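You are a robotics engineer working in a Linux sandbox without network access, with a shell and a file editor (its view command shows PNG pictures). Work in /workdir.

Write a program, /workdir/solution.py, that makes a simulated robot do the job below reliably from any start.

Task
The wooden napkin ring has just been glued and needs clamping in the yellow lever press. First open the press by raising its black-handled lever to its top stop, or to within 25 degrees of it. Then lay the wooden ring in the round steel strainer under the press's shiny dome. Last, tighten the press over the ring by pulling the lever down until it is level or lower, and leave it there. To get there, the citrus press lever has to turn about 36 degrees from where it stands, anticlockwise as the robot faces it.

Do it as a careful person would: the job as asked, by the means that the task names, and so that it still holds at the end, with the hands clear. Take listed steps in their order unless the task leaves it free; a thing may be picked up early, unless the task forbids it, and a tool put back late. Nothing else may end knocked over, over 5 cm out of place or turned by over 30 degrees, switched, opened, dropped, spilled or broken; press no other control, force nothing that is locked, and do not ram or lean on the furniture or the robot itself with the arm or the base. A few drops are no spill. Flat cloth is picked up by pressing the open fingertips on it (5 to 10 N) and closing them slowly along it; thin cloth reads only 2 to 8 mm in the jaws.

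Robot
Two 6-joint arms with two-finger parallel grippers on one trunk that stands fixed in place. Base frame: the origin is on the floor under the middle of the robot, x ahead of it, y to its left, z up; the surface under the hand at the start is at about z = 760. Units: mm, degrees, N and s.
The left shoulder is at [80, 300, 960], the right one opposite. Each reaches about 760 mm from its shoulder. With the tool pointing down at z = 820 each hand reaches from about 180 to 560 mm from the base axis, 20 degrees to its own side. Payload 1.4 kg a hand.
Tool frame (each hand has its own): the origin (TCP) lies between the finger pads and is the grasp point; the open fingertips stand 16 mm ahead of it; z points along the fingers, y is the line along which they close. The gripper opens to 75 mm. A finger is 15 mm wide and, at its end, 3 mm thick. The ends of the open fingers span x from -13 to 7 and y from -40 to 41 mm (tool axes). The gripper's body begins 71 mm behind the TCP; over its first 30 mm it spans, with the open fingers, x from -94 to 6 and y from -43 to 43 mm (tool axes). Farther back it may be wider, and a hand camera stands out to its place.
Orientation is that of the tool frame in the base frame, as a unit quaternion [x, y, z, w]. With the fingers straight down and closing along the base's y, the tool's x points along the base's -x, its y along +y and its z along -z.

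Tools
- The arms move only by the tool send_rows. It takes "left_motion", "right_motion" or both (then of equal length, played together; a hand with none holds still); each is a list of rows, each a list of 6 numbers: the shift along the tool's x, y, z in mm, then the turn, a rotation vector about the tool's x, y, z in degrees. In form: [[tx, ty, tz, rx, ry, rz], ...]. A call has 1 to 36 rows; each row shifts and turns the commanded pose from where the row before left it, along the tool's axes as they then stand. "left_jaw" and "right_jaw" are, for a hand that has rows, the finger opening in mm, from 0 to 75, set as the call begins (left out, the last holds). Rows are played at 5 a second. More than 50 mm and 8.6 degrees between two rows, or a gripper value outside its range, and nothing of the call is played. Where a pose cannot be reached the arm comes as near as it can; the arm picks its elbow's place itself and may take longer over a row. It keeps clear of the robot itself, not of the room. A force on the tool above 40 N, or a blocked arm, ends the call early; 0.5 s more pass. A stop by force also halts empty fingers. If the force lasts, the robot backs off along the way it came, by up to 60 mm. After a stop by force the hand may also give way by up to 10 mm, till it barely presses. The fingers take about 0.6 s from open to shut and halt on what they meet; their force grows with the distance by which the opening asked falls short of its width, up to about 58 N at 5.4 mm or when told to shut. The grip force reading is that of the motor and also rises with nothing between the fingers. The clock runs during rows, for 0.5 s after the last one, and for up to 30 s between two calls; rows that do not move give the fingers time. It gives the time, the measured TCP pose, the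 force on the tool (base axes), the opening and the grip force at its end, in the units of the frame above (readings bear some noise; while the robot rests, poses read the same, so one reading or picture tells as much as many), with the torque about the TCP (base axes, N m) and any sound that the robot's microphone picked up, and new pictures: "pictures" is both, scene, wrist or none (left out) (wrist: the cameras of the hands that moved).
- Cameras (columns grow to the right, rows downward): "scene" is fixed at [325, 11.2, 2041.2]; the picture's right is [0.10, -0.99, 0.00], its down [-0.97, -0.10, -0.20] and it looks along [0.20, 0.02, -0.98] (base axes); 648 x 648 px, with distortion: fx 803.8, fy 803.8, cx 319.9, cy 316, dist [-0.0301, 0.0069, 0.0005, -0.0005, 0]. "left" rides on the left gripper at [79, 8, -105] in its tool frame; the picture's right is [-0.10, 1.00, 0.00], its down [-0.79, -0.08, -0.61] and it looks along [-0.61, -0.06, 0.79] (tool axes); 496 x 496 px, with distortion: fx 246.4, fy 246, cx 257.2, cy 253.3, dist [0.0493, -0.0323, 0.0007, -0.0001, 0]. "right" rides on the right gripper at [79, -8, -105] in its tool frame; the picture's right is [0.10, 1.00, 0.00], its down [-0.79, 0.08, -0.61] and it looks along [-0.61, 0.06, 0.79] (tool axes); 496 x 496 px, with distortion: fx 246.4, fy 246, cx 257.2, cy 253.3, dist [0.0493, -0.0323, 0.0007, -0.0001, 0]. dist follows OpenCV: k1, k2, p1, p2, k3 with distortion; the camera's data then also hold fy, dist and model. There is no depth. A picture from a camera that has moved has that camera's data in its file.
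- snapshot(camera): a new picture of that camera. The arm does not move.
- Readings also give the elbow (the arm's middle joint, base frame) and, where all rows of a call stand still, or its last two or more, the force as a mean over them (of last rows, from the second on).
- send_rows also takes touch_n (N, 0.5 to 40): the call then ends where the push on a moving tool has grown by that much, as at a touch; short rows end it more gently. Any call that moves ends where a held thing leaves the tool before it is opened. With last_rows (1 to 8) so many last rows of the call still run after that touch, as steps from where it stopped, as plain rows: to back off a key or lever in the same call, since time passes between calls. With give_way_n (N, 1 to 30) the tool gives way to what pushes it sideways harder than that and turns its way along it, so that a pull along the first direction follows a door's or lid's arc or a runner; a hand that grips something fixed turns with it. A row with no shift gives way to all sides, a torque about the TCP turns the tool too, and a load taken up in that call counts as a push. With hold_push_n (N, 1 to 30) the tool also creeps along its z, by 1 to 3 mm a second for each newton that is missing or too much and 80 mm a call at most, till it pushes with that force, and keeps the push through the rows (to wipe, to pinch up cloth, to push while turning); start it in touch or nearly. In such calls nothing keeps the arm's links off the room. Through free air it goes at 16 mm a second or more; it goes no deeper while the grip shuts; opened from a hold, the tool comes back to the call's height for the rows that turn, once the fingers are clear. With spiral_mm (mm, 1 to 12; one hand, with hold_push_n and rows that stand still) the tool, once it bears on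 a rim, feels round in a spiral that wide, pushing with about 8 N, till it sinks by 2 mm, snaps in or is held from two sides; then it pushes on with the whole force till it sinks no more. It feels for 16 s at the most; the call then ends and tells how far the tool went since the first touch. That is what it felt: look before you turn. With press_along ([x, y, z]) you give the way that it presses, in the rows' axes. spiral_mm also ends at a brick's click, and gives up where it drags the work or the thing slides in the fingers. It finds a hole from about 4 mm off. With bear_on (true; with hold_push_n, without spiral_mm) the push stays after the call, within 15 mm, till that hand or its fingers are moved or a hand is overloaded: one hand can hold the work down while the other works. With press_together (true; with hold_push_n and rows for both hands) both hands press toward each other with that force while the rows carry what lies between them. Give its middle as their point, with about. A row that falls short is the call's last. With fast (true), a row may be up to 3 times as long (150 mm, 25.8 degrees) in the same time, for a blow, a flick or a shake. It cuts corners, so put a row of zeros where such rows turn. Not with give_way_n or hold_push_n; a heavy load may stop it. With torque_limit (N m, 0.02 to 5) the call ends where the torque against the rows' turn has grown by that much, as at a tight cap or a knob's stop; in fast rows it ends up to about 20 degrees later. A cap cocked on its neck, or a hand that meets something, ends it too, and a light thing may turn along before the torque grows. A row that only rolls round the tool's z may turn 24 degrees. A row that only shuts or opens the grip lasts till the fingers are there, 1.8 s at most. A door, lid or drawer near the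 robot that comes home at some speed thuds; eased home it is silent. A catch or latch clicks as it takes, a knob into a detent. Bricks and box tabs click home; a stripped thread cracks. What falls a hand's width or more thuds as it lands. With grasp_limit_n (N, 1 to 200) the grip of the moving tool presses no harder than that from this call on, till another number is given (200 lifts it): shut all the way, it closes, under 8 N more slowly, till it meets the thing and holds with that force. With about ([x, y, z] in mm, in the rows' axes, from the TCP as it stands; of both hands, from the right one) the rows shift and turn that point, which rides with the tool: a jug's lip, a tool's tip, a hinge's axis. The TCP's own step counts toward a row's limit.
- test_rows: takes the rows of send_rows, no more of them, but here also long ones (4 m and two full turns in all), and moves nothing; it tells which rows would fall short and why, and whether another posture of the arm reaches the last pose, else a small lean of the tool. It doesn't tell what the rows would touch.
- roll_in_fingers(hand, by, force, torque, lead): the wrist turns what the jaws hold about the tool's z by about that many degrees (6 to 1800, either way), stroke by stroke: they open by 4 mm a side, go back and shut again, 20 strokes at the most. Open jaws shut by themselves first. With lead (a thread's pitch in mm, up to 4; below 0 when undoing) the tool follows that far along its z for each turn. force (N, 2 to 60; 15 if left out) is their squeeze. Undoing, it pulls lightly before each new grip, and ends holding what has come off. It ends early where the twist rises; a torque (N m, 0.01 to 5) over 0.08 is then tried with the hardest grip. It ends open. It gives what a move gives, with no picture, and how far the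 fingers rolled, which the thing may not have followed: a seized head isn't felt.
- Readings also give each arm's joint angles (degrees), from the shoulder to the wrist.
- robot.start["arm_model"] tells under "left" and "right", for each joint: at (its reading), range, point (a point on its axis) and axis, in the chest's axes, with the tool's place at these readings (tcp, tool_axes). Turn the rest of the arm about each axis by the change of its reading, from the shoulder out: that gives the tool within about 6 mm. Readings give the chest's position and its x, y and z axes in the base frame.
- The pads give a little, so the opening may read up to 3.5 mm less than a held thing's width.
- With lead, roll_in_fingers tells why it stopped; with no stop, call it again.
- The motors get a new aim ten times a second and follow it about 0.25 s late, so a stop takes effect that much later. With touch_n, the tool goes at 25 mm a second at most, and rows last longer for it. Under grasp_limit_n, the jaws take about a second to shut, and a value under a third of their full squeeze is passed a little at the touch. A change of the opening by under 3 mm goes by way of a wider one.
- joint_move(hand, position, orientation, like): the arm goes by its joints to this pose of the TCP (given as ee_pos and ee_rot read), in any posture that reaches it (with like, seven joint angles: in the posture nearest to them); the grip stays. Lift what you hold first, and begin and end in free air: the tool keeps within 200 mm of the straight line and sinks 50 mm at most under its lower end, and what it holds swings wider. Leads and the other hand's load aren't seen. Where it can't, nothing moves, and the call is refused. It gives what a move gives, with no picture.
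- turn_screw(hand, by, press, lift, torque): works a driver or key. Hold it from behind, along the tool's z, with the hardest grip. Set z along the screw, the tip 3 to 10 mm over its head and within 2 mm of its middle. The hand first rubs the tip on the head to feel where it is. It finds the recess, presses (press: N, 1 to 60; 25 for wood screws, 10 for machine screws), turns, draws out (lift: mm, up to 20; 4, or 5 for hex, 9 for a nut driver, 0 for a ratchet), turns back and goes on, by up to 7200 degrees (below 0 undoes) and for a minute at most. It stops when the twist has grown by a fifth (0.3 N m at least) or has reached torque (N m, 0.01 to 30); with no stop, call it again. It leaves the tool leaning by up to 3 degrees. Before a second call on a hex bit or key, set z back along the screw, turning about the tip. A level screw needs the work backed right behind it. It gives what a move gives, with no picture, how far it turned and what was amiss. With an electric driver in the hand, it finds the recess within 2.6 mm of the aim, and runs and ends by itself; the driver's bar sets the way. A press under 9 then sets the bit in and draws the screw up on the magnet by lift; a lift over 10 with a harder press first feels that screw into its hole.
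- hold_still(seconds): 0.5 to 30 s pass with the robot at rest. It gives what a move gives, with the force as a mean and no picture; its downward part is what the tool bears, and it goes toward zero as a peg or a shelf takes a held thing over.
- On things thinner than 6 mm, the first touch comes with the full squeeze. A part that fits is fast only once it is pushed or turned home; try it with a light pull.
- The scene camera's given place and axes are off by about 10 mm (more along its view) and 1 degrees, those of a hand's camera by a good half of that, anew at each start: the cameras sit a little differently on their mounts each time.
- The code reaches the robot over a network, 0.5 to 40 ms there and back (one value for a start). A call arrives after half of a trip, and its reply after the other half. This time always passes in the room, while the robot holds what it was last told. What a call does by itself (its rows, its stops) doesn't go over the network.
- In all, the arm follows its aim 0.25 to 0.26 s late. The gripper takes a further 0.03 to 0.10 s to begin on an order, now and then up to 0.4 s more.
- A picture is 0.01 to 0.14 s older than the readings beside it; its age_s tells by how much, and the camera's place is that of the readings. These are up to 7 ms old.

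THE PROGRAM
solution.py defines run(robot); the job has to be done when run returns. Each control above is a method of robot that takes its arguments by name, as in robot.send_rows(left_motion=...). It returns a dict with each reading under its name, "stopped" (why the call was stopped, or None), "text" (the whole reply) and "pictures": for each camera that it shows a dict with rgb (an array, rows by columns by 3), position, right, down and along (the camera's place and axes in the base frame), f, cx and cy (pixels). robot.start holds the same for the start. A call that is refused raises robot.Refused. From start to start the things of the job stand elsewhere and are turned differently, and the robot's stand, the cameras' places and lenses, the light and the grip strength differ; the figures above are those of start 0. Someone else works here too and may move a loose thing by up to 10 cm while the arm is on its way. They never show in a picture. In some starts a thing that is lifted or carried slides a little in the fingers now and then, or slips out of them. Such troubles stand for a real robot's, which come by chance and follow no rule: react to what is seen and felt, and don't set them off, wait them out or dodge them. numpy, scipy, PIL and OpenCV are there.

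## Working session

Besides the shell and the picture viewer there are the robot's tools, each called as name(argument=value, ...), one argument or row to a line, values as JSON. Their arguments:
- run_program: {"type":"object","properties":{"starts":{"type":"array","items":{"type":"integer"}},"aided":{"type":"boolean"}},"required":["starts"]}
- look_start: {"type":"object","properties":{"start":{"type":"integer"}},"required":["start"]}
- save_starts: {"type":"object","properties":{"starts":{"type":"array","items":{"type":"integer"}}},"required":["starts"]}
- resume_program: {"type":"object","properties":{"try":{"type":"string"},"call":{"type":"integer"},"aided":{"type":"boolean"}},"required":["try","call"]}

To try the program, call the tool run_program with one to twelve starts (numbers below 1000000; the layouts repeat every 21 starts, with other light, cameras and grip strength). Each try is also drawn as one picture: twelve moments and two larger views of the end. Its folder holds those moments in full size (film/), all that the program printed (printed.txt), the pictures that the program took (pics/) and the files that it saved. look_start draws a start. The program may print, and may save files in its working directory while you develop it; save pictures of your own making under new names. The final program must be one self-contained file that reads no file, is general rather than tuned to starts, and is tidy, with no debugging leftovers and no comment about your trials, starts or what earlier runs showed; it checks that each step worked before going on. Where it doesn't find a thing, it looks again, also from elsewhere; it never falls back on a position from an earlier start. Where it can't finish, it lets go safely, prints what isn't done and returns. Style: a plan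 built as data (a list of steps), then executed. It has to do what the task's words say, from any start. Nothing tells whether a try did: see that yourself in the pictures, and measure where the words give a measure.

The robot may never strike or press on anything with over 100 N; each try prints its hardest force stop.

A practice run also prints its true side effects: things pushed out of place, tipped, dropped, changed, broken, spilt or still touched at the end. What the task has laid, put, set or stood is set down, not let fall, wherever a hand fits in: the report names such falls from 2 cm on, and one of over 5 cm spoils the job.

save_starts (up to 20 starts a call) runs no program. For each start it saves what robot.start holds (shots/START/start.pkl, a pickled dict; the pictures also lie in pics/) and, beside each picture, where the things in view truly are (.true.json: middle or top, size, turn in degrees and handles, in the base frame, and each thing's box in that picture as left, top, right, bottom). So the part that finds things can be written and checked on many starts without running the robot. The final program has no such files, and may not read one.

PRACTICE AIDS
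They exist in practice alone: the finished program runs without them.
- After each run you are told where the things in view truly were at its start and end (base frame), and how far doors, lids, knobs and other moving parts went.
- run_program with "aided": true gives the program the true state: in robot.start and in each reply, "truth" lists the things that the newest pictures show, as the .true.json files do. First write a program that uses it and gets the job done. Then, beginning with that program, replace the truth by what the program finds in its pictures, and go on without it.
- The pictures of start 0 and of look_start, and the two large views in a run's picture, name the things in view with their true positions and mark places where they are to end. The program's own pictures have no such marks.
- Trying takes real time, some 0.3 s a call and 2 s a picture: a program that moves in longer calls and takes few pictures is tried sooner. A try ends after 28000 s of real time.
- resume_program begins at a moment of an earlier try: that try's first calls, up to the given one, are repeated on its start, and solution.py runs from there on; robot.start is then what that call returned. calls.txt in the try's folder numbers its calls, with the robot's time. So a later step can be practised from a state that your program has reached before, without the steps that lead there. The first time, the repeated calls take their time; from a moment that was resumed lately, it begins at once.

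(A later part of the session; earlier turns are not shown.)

```bash
cd /workdir/dev; ls; wc -l *.py; cat p1_geometry.py p2_shapes.py
```

```text
base.py
build.sh
dv.py
e1.py
e2.py
e3.py
kin.py
model.py
mont.py
p1_geometry.py
p2_shapes.py
p3_vision.py
p4_seeing.py
p5_hand.py
p6_job.py
p9_debug.py
t1.py
t10.py
t2.py
t3.py
t4.py
t5.py
t6.py
t7.py
t8.py
t9.py
zoom.py
   31 base.py
   16 dv.py
   12 e1.py
   29 e2.py
   24 e3.py
   41 kin.py
   55 model.py
    7 mont.py
   78 p1_geometry.py
   60 p2_shapes.py
  173 p3_vision.py
   91 p4_seeing.py
  168 p5_hand.py
  405 p6_job.py
   39 p9_debug.py
    7 t1.py
   12 t10.py
   13 t2.py
    8 t3.py
   14 t4.py
   32 t5.py
   26 t6.py
   54 t7.py
    6 t8.py
    8 t9.py
   13 zoom.py
 1422 total
"""Clamp a wooden napkin ring in a lever press: open the press, lay the ring in, pull the lever down.

Lengths are mm, angles degrees, and poses 4 x 4 matrices.
"""
import collections
import itertools

import cv2
import numpy as np
from scipy.spatial import ConvexHull
from scipy.spatial.transform import Rotation

X, Y, Z = np.eye(3)
BENCH_Z = 760.0


# ---------------------------------------------------------------- poses

def unit(vector):
    return np.asarray(vector, float) / np.linalg.norm(vector)


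def turn(vector):
    """Rotation matrix of a rotation vector in degrees."""
    return cv2.Rodrigues(np.radians(np.asarray(vector, float)))[0]


def turn_vector(rotation):
    return np.degrees(Rotation.from_matrix(rotation).as_rotvec())


def pose(position=(0, 0, 0), rotation=np.eye(3)):
    matrix = np.eye(4)
    matrix[:3, :3], matrix[:3, 3] = rotation, position
    return matrix


def inverse(frame):
    return pose(-frame[:3, :3].T @ frame[:3, 3], frame[:3, :3].T)


def apply(frame, points):
    return np.asarray(points, float) @ frame[:3, :3].T + frame[:3, 3]


def shifted(frame, shift):
    return pose(shift) @ frame


def nudged(frame, change):
    """The frame moved by change[:3] and turned about its own origin by change[3:6]."""
    return pose(frame[:3, 3] + change[:3], turn(change[3:6]) @ frame[:3, :3])


def pointing(yaw, pitch):
    """Tool axes with the fingers toward yaw, pitch below level, closing horizontally."""
    return turn(yaw * Z) @ turn((90 + pitch) * Y)


def bearing(vector):
    return np.degrees(np.arctan2(vector[1], vector[0]))


# ---------------------------------------------------------------- shapes (convex, as corner points)

def block(centre, half, rounding=0.0):
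    signs = np.array([(i, j, k) for i in (-1, 1) for j in (-1, 1) for k in (-1, 1)])
    octant = [unit(np.array([i, j, k])) for i in (0, 1) for j in (0, 1) for k in (0, 1) if i + j + k]
    corner = np.array(half) - rounding + rounding * np.array(octant if rounding else octant[:1])
    return (signs[:, None] * corner).reshape(-1, 3) + centre


def lathed(centre, profile, sides=24):
    """A solid of revolution round the vertical through centre, from (radius, height) pairs."""
    angles = np.linspace(0, 2 * np.pi, sides, endpoint=False)
    circle = np.column_stack([np.cos(angles), np.sin(angles), np.zeros(sides)])
    return np.vstack([radius * circle + (*centre, height) for radius, height in profile])


# The press, in its own frame: the origin is under the middle of its foot, the lever points to -y.
STRAINER = np.array([0.0, -35.0, 146.0])    # middle of the strainer's floor
RIM_RADIUS, RIM_Z = 53.5, 165.0
FOOT_HALF = np.array([85.0, 110.0, 9.0])
PIVOT = np.array([40.0, 75.0, 360.0])
GRIP_RADIUS, HANDLE_WIDTH = 178.0, 26.0
TOP_STOP = 85.3                             # the lever's angle above level at its top stop
DOME_TRAVEL = 1.1                           # mm for each degree of the lever
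FOOT, HEAD, BRACKET, BOWL, COLUMN, DOME, DOME_ARM, COLLAR, HANDLE, ROD = range(10)
STANDING_PARTS = [
    (block((0, 0, 9), FOOT_HALF, 7.5), "warm"),
    (block((0, 75, 358), (26.5, 24.6, 27), 11), "warm"),
    (block((0, 52, 135), (17.4, 37, 6.6), 2), "warm"),
    (lathed(STRAINER[:2], [(RIM_RADIUS, RIM_Z), (51, 138), (4, 110)]), "steel"),
    (lathed((0, 75), [(13, 18), (13, 340)], 12), None)]
SLIDING_PARTS = [
    (lathed(STRAINER[:2], [(46, 270), (45, 279), (40, 289), (29, 299), (14, 305)]), "steel"),
    (block((0, 20, 309), (14.2, 55, 7.6), 2), "warm"),
    (lathed((0, 75), [(20, 286), (20, 324)], 16), "warm")]
TURNING_PARTS = [
    (lathed((0, 0), [(12.5, 146), (12.5, 236)], 16), "dark"),
    (lathed((0, 0), [(7, 0), (7, 140)], 8), None)]

RING_RADIUS, RING_HALF_HEIGHT = 22.0, 14.0
RING = lathed((0, 0), [(RING_RADIUS, -RING_HALF_HEIGHT), (RING_RADIUS, RING_HALF_HEIGHT)], 32)

# A finger in tool axes, with its inner face at y = 0, and the rest of the hand.
FINGERTIP = np.array([(5.5, 0, 16), (5.5, 2.5, 16), (-4.5, 0, 16), (-4.5, 2.5, 16),
                      (5.5, 0, -20), (5.5, 9.2, -20), (-36, 0, -20)])
FINGER = np.array([(7, 0, 16), (7, 3, 16), (-4, 0, 16), (7, 0, -20), (7, 10, -20), (-45, 0, -31), (-45, 12, -31),
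                   (7, 0, -62), (7, 27, -62), (-94, 0, -51), (-94, 12, -51), (-94, 0, -66), (-94, 25, -66)])
PALM = block((-44, 0, -80), (50, 50, 24))
WRIST = np.vstack([block((-44, 0, -170), (42, 42, 40)), block((84, 0, -114), (14, 20, 14))])


def press_parts(lever):
    """The press's solids, each with the cue that shows its outline, for the lever at this angle."""
    sunk = DOME_TRAVEL * (TOP_STOP - lever) * Z
    swung = pose(PIVOT, turn((90 - lever) * X))
    return (STANDING_PARTS + [(corners - sunk, cue) for corners, cue in SLIDING_PARTS]
            + [(apply(swung, corners), cue) for corners, cue in TURNING_PARTS])


def both_fingers(shape, gap):
    return [(shape + gap / 2 * Y) * (1, side, 1) for side in (1, -1)]


def placed(frame, solids):
    return [(apply(frame, corners), cue) for corners, cue in solids]


def clearance(tool_poses, gap, solids):
    """The least distance between the hand, at any of these poses, and the solids."""
    fingers = both_fingers(FINGER, gap)
    points = np.vstack([PALM, WRIST] + [(finger[:, None] + finger).reshape(-1, 3) / 2 for finger in fingers])
    points = np.vstack([apply(tool, points) for tool in tool_poses])
    faces = [ConvexHull(corners).equations for corners, _ in solids]
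    return min((points @ face[:, :3].T + face[:, 3]).max(axis=1).min() for face in faces)
```

```bash
cd /workdir/dev; cat p5_hand.py
```

```text
# ---------------------------------------------------------------- arms and hands

OPEN = 75.0


class Trouble(Exception):
    """A step did not go as it should; it may be tried again."""


class Arm:
    """An arm's kinematics, to tell beforehand whether a way is within easy reach."""

    TURNING = [0, 1, 3, 4, 5, 6]
    MARGINS = np.array([(8, 8), (8, 8), (22, 5), (6, 6), (8, 8), (6, 6)])

    def __init__(self, start, side):
        model, chest = start["arm_model"][side], np.array(start["chest position"])
        self.rest, limits, points, self.axes = (np.array(model[key], float)[self.TURNING]
                                                for key in ("at", "range", "point", "axis"))
        self.low, self.high = limits[:, 0] + self.MARGINS[:, 0], limits[:, 1] - self.MARGINS[:, 1]
        self.points = points + chest
        self.tool = pose(model["tcp"] + chest, Rotation.from_matrix(np.transpose(model["tool_axes"])).as_matrix())

    def _solve(self, target, joints):
        for _ in range(40):
            frame, points, axes = np.eye(4), [], []
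            for point, axis, angle in zip(self.points, self.axes, joints - self.rest):
                points.append(apply(frame, point))
                axes.append(frame[:3, :3] @ axis)
                frame = frame @ pose(point, turn(angle * axis)) @ pose(-point)
            tool = frame @ self.tool
            miss = np.r_[target[:3, 3] - tool[:3, 3], 200 * np.radians(turn_vector(target[:3, :3] @ tool[:3, :3].T))]
            if np.linalg.norm(miss) < 1:
                return joints
            slopes = np.hstack([np.cross(axes, tool[:3, 3] - np.array(points)), 200 * np.array(axes)])
            step = np.degrees(np.linalg.solve(slopes @ slopes.T + 100 * np.eye(6), slopes @ miss))
            joints = np.clip(joints + step * min(1, 20 / np.abs(step).max()), self.low, self.high)
        return None

    def ease(self, way):
        """How many degrees the joints keep from their limits along these poses; below 0 if out of reach."""
        joints, least = self.rest, np.inf
        for target in way:
            joints = self._solve(target, joints)
            if joints is None:
                return -1.0
            least = min(least, (joints - self.low).min(), (self.high - joints).min())
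        return least


def between(start, end, step, turn_step=7.0):
    """Evenly spaced poses from start (left out) to end."""
    shift, spin = end[:3, 3] - start[:3, 3], turn_vector(end[:3, :3] @ start[:3, :3].T)
    count = int(np.ceil(max(np.linalg.norm(shift) / step, np.linalg.norm(spin) / turn_step, 1)))
    return [nudged(start, np.r_[shift, spin] * k / count) for k in range(1, count + 1)]


class Hand:
    """One hand. Its poses are true ones: the readings, corrected by what its camera has seen."""

    def __init__(self, robot, side):
        self.robot, self.side, self.outward = robot, side, 1 if side == "left" else -1
        self.arm = Arm(robot.start, side)
        self.shoulder = self.arm.points[0]
        self._take(robot.start)
        self.command = self.reading
        self.offset, self.skew = np.zeros(3), np.eye(3)
        self.mount = inverse(self.reading) @ Camera(robot.start["pictures"][side]).pose
        self.mount_support, self.has_seen_press = 0.0, False
        self.home = pose((250, 420 * self.outward, 1020), pointing(10 * self.outward, 50))
        self.ring = None
        self.calibrate(Camera(robot.start["pictures"][side]))

    def _take(self, reply):
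        self.reading = pose(reply[f"{self.side}_ee_pos"], Rotation.from_quat(reply[f"{self.side}_ee_rot"]).as_matrix())
        self.gap = reply[f"{self.side}_finger_gap"]
        self.force = np.array(reply[f"{self.side}_contact_force"])

    @property
    def tool(self):
        return shifted(self.reading, self.offset) @ pose(rotation=self.skew)

    @property
    def view(self):
        return self.tool @ self.mount

    def correct(self, tool):
        """Takes this pose as where the tool truly is now."""
        self.offset, self.skew = tool[:3, 3] - self.reading[:3, 3], self.reading[:3, :3].T @ tool[:3, :3]

    def as_read(self, tool):
        return shifted(tool, -self.offset) @ pose(rotation=self.skew.T)

    def ease(self, way):
        return self.arm.ease([self.as_read(tool) for tool in way])

    def _play(self, commands, jaw=None, **options):
        """Sends the commanded poses as rows. Returns why the move was stopped, or None."""
        if jaw is not None:
            options[f"{self.side}_jaw"] = float(jaw)
        for first in range(0, len(commands), 36):
            rows = []
            for command in commands[first:first + 36]:
                change = inverse(self.command) @ command
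                rows.append(np.r_[change[:3, 3], turn_vector(change[:3, :3])].round(4).tolist())
                self.command = command
            reply = self.robot.send_rows(**{f"{self.side}_motion": rows}, **options)
            self._take(reply)
            lag = inverse(self.command) @ self.reading
            astray = np.linalg.norm(lag[:3, 3]) > 25 or np.linalg.norm(turn_vector(lag[:3, :3])) > 10
            if reply["stopped"] or astray:
                self.command = self.reading
                return reply["stopped"] or "the hand fell short"
        return None

    def try_move(self, *way, step=30.0, **options):
        commands = [self.command]
        for tool in way:
            commands += between(commands[-1], self.as_read(tool), step)
        return self._play(commands[1:], **options)

    def move(self, *way, **options):
        stopped = self.try_move(*way, **options)
        if stopped:
            raise Trouble(f"the {self.side} hand was stopped: {stopped}")

    def creep(self, target, step=8.0, rounds=3, **options):
        """Moves by what is still missing, again and again, so that the joints' sag and friction are made up."""
        for _ in range(rounds):
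            shift = target[:3, 3] - self.tool[:3, 3]
            spin = turn_vector(target[:3, :3] @ self.tool[:3, :3].T)
            if np.linalg.norm(shift) < 1.5 and np.linalg.norm(spin) < 1.5:
                break
            stopped = self._play(between(self.command, nudged(self.command, np.r_[shift, spin]), step), **options)
            if stopped:
                return stopped
        return None

    def grip(self, jaw, force=25):
        self._play([self.command] * 3, jaw, grasp_limit_n=force)

    def look(self):
        self._play([self.command])
        camera = Camera(self.robot.snapshot(camera=self.side)["pictures"][self.side])
        if self.mount_support < 0.9 and self.gap > OPEN - 2:
            self.calibrate(camera)
        return camera

    def calibrate(self, camera):
        """Finds how the camera sits on the hand from the open fingertips in its picture."""
        solids = [(tip, "dark") for tip in both_fingers(FINGERTIP, self.gap)] + [(block((-30, 0, -36), (36, 70, 19)), None)]

        def model(values):
            return placed(inverse(nudged(self.mount, values)), solids)

        fit = max((Fit(camera, model, np.zeros(6), [6, 6, 6, 0.6, 0.6, 0.6], np.r_[depth * self.mount[:3, 2], 0, 0, 0],
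                       span=30, blur=2.5, reaches=(6, 4, 3, 2, 2)) for depth in (-10, -5, 0, 5, 10)), key=Fit.support)
        if fit.support() > max(self.mount_support, 0.7):
            self.mount, self.mount_support = nudged(self.mount, fit.values), fit.support()

    def in_own_view(self, fingers=True):
        """The parts of the hand, and what it holds, that hide things from its camera."""
        solids = [block((-44, 0, -80), (52, 65, 26))] + (both_fingers(FINGER, self.gap) if fingers else [])
        if fingers and self.ring is not None:
            solids.append(apply(self.ring, 1.15 * RING))
        return placed(inverse(self.mount), [(corners, None) for corners in solids])
```

```bash
cd /workdir/dev; cat p6_job.py
```

```text
# ---------------------------------------------------------------- the job

PICK_PITCH = 40.0       # as shallow as the camera under the hand allows on the bench
LAY_PITCH = 14.0        # shallow enough for the back of the fingers to stay clear of the dome


def heading(yaw):
    return turn(yaw * Z) @ X


class Job:
    """What is known of the press and the ring, and the actions and checks that the plan is made of."""

    def __init__(self, robot):
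        self.robot = robot
        self.hands = [Hand(robot, "right"), Hand(robot, "left")]
        self.hand = self.hands[0]
        self.press = self.lever = self.picked_at = None
        self.scene_view = None
        self.firmness = 0

    # ---- getting about

    def use(self, hand):
        if hand is not self.hand:
            self.hand.move(self.hand.home)
            self.hand = hand

    def obstacles(self):
        return placed(self.press, press_parts(self.lever))

    def back_off(self):
        """Draws the working hand away from whatever it is at; an empty hand opens first."""
        hand = self.hand
        if hand.ring is not None and hand.gap < 20:
            hand.ring = None
        if hand.ring is None:
            hand.grip(max(hand.gap, RELEASE_GAP))
        if self.press is not None and clearance([hand.tool], hand.gap, self.obstacles()) < 60 or hand.tool[2, 3] < 900:
            lifted = shifted(hand.tool, (28 if hand.ring is not None else 4) * Z)
            hand.try_move(lifted, lifted @ pose(-90 * Z), step=12)
        hand.try_move(hand.home, jaw=None if hand.ring is not None else OPEN)

    def give_up(self):
        """Puts a held ring back where it was taken, and leaves both hands open and clear."""
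        self.back_off()
        hand = self.hand
        if hand.ring is not None:
            above = shifted(self.picked_at, 60 * Z)
            hand.try_move(above)
            hand.try_move(self.picked_at, step=8, touch_n=10)
            hand.grip(OPEN)
            hand.ring = None
            hand.try_move(above, hand.home)

    # ---- seeing

    def scene(self):
        return Camera(self.robot.snapshot(camera="scene")["pictures"]["scene"])

    def sight_press(self):
        """Fits the press in the hand's picture. That tells where the hand truly is, and the lever's angle."""
        hand = self.hand
        camera, tool, hidden_by = hand.look(), hand.tool, hand.in_own_view()

        def model(values):
            view = nudged(tool, values) @ hand.mount
            return placed(inverse(view) @ self.press, press_parts(values[6])) + hidden_by

        spread = [7, 7, 7, 2, 2, 2, 6] if hand.has_seen_press else [18, 18, 12, 4, 4, 4, 6]
        expected = np.r_[np.zeros(6), self.lever]
        sight = hand.view[:3, 2]
        firsts = [expected + np.r_[depth * sight, roll * sight, lever]
                  for depth, roll, lever in itertools.product((0, -18, 18), (0, -4, 4), (0, -7, 7))]
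        fit = Fit(camera, model, expected, spread, span=25)
        for first in firsts:
            if fit.support() > 0.85:
                break
            fit = max(fit, Fit(camera, model, expected, spread, first, span=50), key=Fit.support)
        if fit.support() < 0.6 or fit.support(FOOT) < 0.5:
            return False
        hand.correct(nudged(tool, fit.values))
        hand.has_seen_press, self.lever = True, fit.values[6]
        return True

    def survey(self):
        """Looks at the whole press with the working hand, from further places if need be."""
        hand = self.hand
        middle = apply(self.press, (0, -55, 0))
        for swing, distance, height, pitch in SURVEYS:
            yaw = bearing(middle - hand.shoulder) + swing
            tool = pose(middle - distance * heading(yaw) + height * Z, pointing(yaw, pitch))
            if hand.ease([tool]) >= 0:
                hand.move(tool)
                if self.sight_press():
                    return
        self.press = None
        raise Trouble("the press is not where it was seen")

    def sight_ring(self):
        """The ring on the bench as the working hand sees it, or None. Its height corrects the hand's."""
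        hand = self.hand
        ring = ring_on_bench(hand.look(), hand.view, self.press, self.lever, hand.in_own_view())
        if ring is None:
            return None
        rests_at = floor_under(ring[:3, 3], self.press) + (RING_HALF_HEIGHT if lies_flat(ring) else RING_RADIUS)
        rise = (rests_at - ring[2, 3]) * Z
        hand.correct(shifted(hand.tool, rise))
        return shifted(ring, rise)

    def find_ring(self):
        """Looks for the ring from above with the hands out of the way, then with each hand's camera."""
        self.hand.move(self.hand.home, jaw=OPEN)
        for _ in range(2):
            ring = ring_on_bench(self.scene(), self.scene_view, self.press, self.lever)
            if ring is not None:
                return ring
        for hand in self.hands:
            self.use(hand)
            for yaw in (0, 35, -25):
                yaw *= -hand.outward
                hand.move(pose((*(hand.shoulder + 250 * heading(yaw))[:2], BENCH_Z + 240), pointing(yaw, 65)))
                ring = self.sight_ring()
                if ring is not None:
                    return ring
        raise Trouble("the ring is nowhere to be seen")

    def sight_held_ring(self):
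        """Updates how the ring sits in the fingers, and raises Trouble if it is gone."""
        hand = self.hand
        camera = hand.look()
        if hand.gap < 20:
            raise Trouble("the ring slipped out of the fingers")
        fit = max((fit_ring(camera, hand.mount, nudged(hand.ring, (0, 0, 0, 0, tilt, 0)), [5, 1.5, 5, 1, 8, 1],
                            hand.in_own_view(fingers=False), span=20) for tilt in (0, -15, 15)), key=Fit.support)
        if fit.support() > 0.55:
            hand.ring = fit.ring

    # ---- the press

    def find_press(self):
        for hand in self.hands:
            hand.move(shifted(hand.tool, (-30, 0, 40)), hand.home, jaw=None if hand.ring is not None else OPEN)
        for _ in range(3):
            camera = self.scene()
            found = press_from_above(camera)
            if found:
                (self.press, self.lever), self.scene_view = found, camera.pose
                for hand in self.hands:
                    hand.has_seen_press = False
                return

    def press_is_found(self):
        return self.press is not None

    # ---- the lever

    def at_handle(self, lever, yaw, rise):
        """The tool's pose with the handle between its fingers, which point toward yaw and, near the top, upward."""
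        along = self.press[:3, :3] @ turn((90 - lever) * X) @ Z
        fingers = pointing(bearing(self.press[:3, 0]) + yaw, -rise * np.sin(np.radians(lever)))[:, 2]
        closing = unit(np.cross(along, fingers))
        axes = np.column_stack([np.cross(closing, fingers), closing, fingers])
        return pose(apply(self.press, PIVOT) + GRIP_RADIUS * along + 12 * fingers, axes)

    def choose_lever_hold(self, goal):
        """The hand and the direction of its fingers that follow the lever to the goal most easily."""
        choices = []
        for hand, yaw, rise in itertools.product(self.hands, (0, 12, 24, 34), (0, 15, 30)):
            yaw *= -hand.outward
            arc = [self.at_handle(lever, yaw, rise) for lever in np.linspace(self.lever, goal, 5)]
            way = [arc[0] @ pose(-100 * Z), *arc, arc[-1] @ pose(-100 * Z)]
            ease = hand.ease(way)
            if ease >= 0 and clearance(way, OPEN, self.obstacles()[:HANDLE]) > 20:
                choices.append((min(ease, 25) - 0.2 * (abs(yaw) + rise) + 4 * (hand is self.hand), hand, yaw, rise))
        if not choices:
            raise Trouble("the lever is out of reach")
        return max(choices, key=lambda choice: choice[0])[1:]

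    def swing_lever(self, stop, beyond, push):
        """Carries the handle in loosely closed fingers to a stop, and leans on that with up to push newtons."""
        hand, yaw, rise = self.choose_lever_hold(stop + beyond)
        self.use(hand)
        self.survey()
        hold = self.at_handle(self.lever, yaw, rise)
        hand.move(hold @ pose(-100 * Z), jaw=OPEN)
        hand.move(hold, step=15)
        hand.grip(0, force=10)
        if abs(hand.gap - HANDLE_WIDTH) > 6:
            raise Trouble("the fingers missed the lever's handle")
        hand.grip(HANDLE_WIDTH + 5)

        def arc(start, end):
            return [self.at_handle(lever, yaw, rise) for lever in np.linspace(start, end, 2 + int(abs(end - start) / 3))]

        near = self.lever if abs(stop - self.lever) < 8 else stop - 8 * np.sign(beyond)
        hand.move(*arc(self.lever, near), step=12)
        hand.try_move(*arc(near, stop + beyond), step=4, touch_n=push)
        self.lever = stop
        hand.grip(OPEN)
        hand.move(hand.tool @ pose(-100 * Z), step=20)

    def raise_lever(self):
        self.swing_lever(TOP_STOP, 4 + 2 * self.firmness, 10 + 3 * self.firmness)

    def lever_is_up(self):
        self.survey()
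        return self.lever > TOP_STOP - (3 if self.firmness < 2 else 10)

    def lower_lever(self):
        self.swing_lever(CLAMPED, -5 - 2 * self.firmness, 16 + 4 * self.firmness)

    def lever_is_down(self):
        self.survey()
        return self.lever <= 0

    # ---- the ring

    def ways_to_ring(self, ring):
        """For each direction worth trying: the poses to look from, to close in from and to grip at."""
        middle = ring[:3, 3]
        if lies_flat(ring):
            side = bearing(self.press[:3, 0])
            for yaw in side + np.array([35, 45, 25, 55, 10, 70, 0, 85, -15, -30]):
                ahead = heading(yaw)
                grip = pose(middle - 4 * ahead + 8 * Z, pointing(yaw, PICK_PITCH))
                yield pose(middle - 75 * ahead + 110 * Z, pointing(yaw, 55)), shifted(grip, 35 * Z - 40 * ahead), grip
        else:
            axis = (bearing(ring[:3, 2]) + 90) % 180 - 90
            for yaw in (axis, axis - 180 * np.sign(axis)):
                grip = pose(middle + 5 * Z, pointing(yaw, 90))
                yield shifted(grip, 110 * Z), shifted(grip, 55 * Z), grip

    def choose_way_to_ring(self, ring):
        choices = []
        for hand in self.hands:
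            for rank, way in enumerate(self.ways_to_ring(ring)):
                room = clearance(way, PICK_GAP, self.obstacles())
                if room > 2 and hand.ease(way) >= 0:
                    choices.append((min(room, 18) - 0.3 * rank, hand, way))
            if choices:
                return max(choices, key=lambda choice: choice[0])[1:]
        raise Trouble("no hand can get at the ring")

    def pick_ring(self):
        if self.hand.ring is not None:
            return
        ring = self.find_ring()
        hand, _ = self.choose_way_to_ring(ring)
        self.use(hand)
        if not hand.has_seen_press:
            self.survey()
        stage = 0
        for _ in range(8):
            chosen, way = self.choose_way_to_ring(ring)
            if chosen is not hand:
                break
            hand.move(way[stage], jaw=OPEN)
            before, ring = ring, self.sight_ring()
            if ring is None:
                break
            if np.linalg.norm(ring[:3, 3] - before[:3, 3]) > 20 or lies_flat(ring) != lies_flat(before):
                hand.move(way[0])
                stage = 0
            elif stage == 0:
                stage = 1
            else:
                return self.close_on_ring(ring, way)
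        raise Trouble("the ring is not where it was seen")

    def close_on_ring(self, ring, planned):
        hand = self.hand
        _, ready, grip = min(self.ways_to_ring(ring),
                             key=lambda way: np.linalg.norm(way[2][:3, :3] - planned[2][:3, :3]))
        stopped = hand.creep(shifted(grip, 0.3 * (ready - grip)[:3, 3]), rounds=1, jaw=PICK_GAP) or hand.creep(grip, step=5)
        if stopped:
            raise Trouble(f"the hand was stopped at the ring: {stopped}")
        hand.grip(0)
        if abs(hand.gap - 2 * RING_RADIUS) > 5:
            raise Trouble("the fingers missed the ring")
        self.picked_at, hand.ring = hand.tool, inverse(hand.tool) @ ring
        hand.ring[1, 3] = 0
        hand.move(shifted(hand.tool, 40 * Z), step=12)

    def ring_is_held(self):
        if self.hand.ring is not None:
            self.sight_held_ring()
        return self.hand.ring is not None

    def laying_pose(self, yaw, pitch, short):
        """The tool's pose with the held ring's lowest edge on the strainer's floor, so that the ring,
        let go, settles flat this far short of the middle."""
        axes = pointing(yaw, pitch)
        ring = pose(rotation=axes) @ self.hand.ring
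        axis = ring[:3, 2] * np.sign(ring[2, 2])
        cos, sin = axis[2], np.hypot(*axis[:2])
        settles = -axis * (1, 1, 0) * (RING_HALF_HEIGHT + RING_RADIUS * sin / (1 + cos))
        middle = (apply(self.press, STRAINER) - short * heading(yaw) - settles
                  + (RING_HALF_HEIGHT * cos + RING_RADIUS * sin) * Z)
        tool = pose(middle - ring[:3, 3], axes)
        undersides = apply(tool, [(7, RING_RADIUS, z) for z in range(-60, 17, 2)]) - apply(self.press, STRAINER * (1, 1, 0))
        over_rim = np.hypot(*undersides[:, :2].T) > RIM_RADIUS - 5
        return shifted(tool, max(0, RIM_Z + 1 - undersides[over_rim, 2].min()) * Z)

    def way_into_strainer(self, yaw):
        """The poses outside the strainer, over it and down in it, far enough from the dome."""
        for short, pitch in itertools.product((6, 10, 14), (LAY_PITCH, LAY_PITCH - 5)):
            down = self.laying_pose(yaw, pitch, short)
            over = shifted(down, 30 * Z - 7 * heading(yaw))
            way = [shifted(over, -75 * heading(yaw)), over, down]
            if clearance(way, RELEASE_GAP, self.obstacles()[COLUMN:]) > 8:
                return way
        return None

    def lay_ring(self):
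        hand = self.hand
        for yaw in bearing(self.press[:3, 0]) + np.array([60, 50, 40, 25, 10, 0, -15, -30]):
            way = self.way_into_strainer(yaw)
            beside = apply(self.press, STRAINER) - 150 * heading(yaw)
            looking = pose(beside + 95 * Z, pointing(yaw, 32))
            if way and hand.ease([looking, *way]) >= 0:
                break
        else:
            raise Trouble("there is no way into the strainer")
        low = pose((*beside[:2], hand.tool[2, 3]), pointing(yaw, PICK_PITCH + 5))
        around = shifted(hand.tool, -40 * self.press[:3, 1])
        direct = clearance(between(hand.tool, low, 20), hand.gap, self.obstacles()) > 10
        hand.move(*([] if direct else [around]), low, looking, step=25)
        self.sight_held_ring()
        if not self.sight_press():
            self.survey()
        hand.move(way[0], step=20)
        self.sight_press()
        self.sight_held_ring()
        way = self.way_into_strainer(yaw)
        if not way:
            raise Trouble("the ring sits badly in the fingers")
        stopped = hand.creep(way[0], rounds=1) or hand.creep(way[1], step=10, rounds=2, touch_n=15)
        if stopped:
            raise Trouble(f"the hand was stopped on the way into the strainer: {stopped}")
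        self.sight_held_ring()
        down = (self.way_into_strainer(yaw) or way)[2]
        hand.creep(down, step=5, rounds=2, touch_n=8)
        if hand.gap > 20 and np.linalg.norm((hand.tool - down)[:3, 3]) > 10:
            raise Trouble("the ring did not get down to the strainer's floor")
        hand.grip(RELEASE_GAP)
        hand.ring = None
        hand.move(shifted(hand.tool, 12 * Z - 10 * heading(yaw)), way[0], step=8)
        hand.move(looking, jaw=OPEN)

    def ring_is_in(self):
        self.survey()
        hand = self.hand
        camera, floor = hand.look(), apply(self.press, STRAINER)
        fit = max((fit_ring(camera, hand.view, ring, [10, 10, 2, 2, 2, 15], hand.in_own_view(), span=25)
                   for ring in resting_rings(floor, floor[2])), key=lambda fit: fit.support() + 0.1 * lies_flat(fit.ring))
        return fit.support() > 0.5 and lies_flat(fit.ring) and np.linalg.norm((fit.ring[:3, 3] - floor)[:2]) < 30

    def clear_hands(self):
        self.hand.move(self.hand.home, jaw=OPEN)

    def hands_are_clear(self):
        return all(clearance([hand.tool], OPEN, self.obstacles()) > 40 for hand in self.hands)


SURVEYS = [(0, 190, 380, 45), (0, 170, 420, 52), (15, 200, 340, 40), (-15, 190, 400, 48), (0, 140, 400, 55)]
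PICK_GAP, RELEASE_GAP, CLAMPED = 68.0, 54.0, -2.0

Step = collections.namedtuple("Step", "name action check tries back")

PLAN = [
    Step("find the press", Job.find_press, Job.press_is_found, tries=4, back=0),
    Step("raise the lever to its top stop", Job.raise_lever, Job.lever_is_up, tries=4, back=0),
    Step("pick up the ring", Job.pick_ring, Job.ring_is_held, tries=6, back=0),
    Step("lay the ring in the strainer", Job.lay_ring, Job.ring_is_in, tries=6, back=1),
    Step("pull the lever down to level or lower", Job.lower_lever, Job.lever_is_down, tries=3, back=0),
    Step("move the hands clear", Job.clear_hands, Job.hands_are_clear, tries=2, back=0),
]


def run(robot):
    job, failures, index = Job(robot), collections.Counter(), 0
    while index < len(PLAN):
        step = PLAN[index]
        job.firmness = failures[step]
        try:
            if index and job.press is None:
                job.find_press()
                if job.press is None:
                    raise Trouble("the press is not to be seen")
            step.action(job)
            if not step.check(job):
                raise Trouble("its check failed")
            print(f"done: {step.name}")
            index += 1
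        except (Trouble, robot.Refused) as trouble:
            failures[step] += 1
            print(f"trouble with '{step.name}': {trouble}")
            if failures[step] >= step.tries:
                job.give_up()
                print("not done: " + "; ".join(left.name for left in PLAN[index:]))
                return
            job.back_off()
            index -= step.back
```

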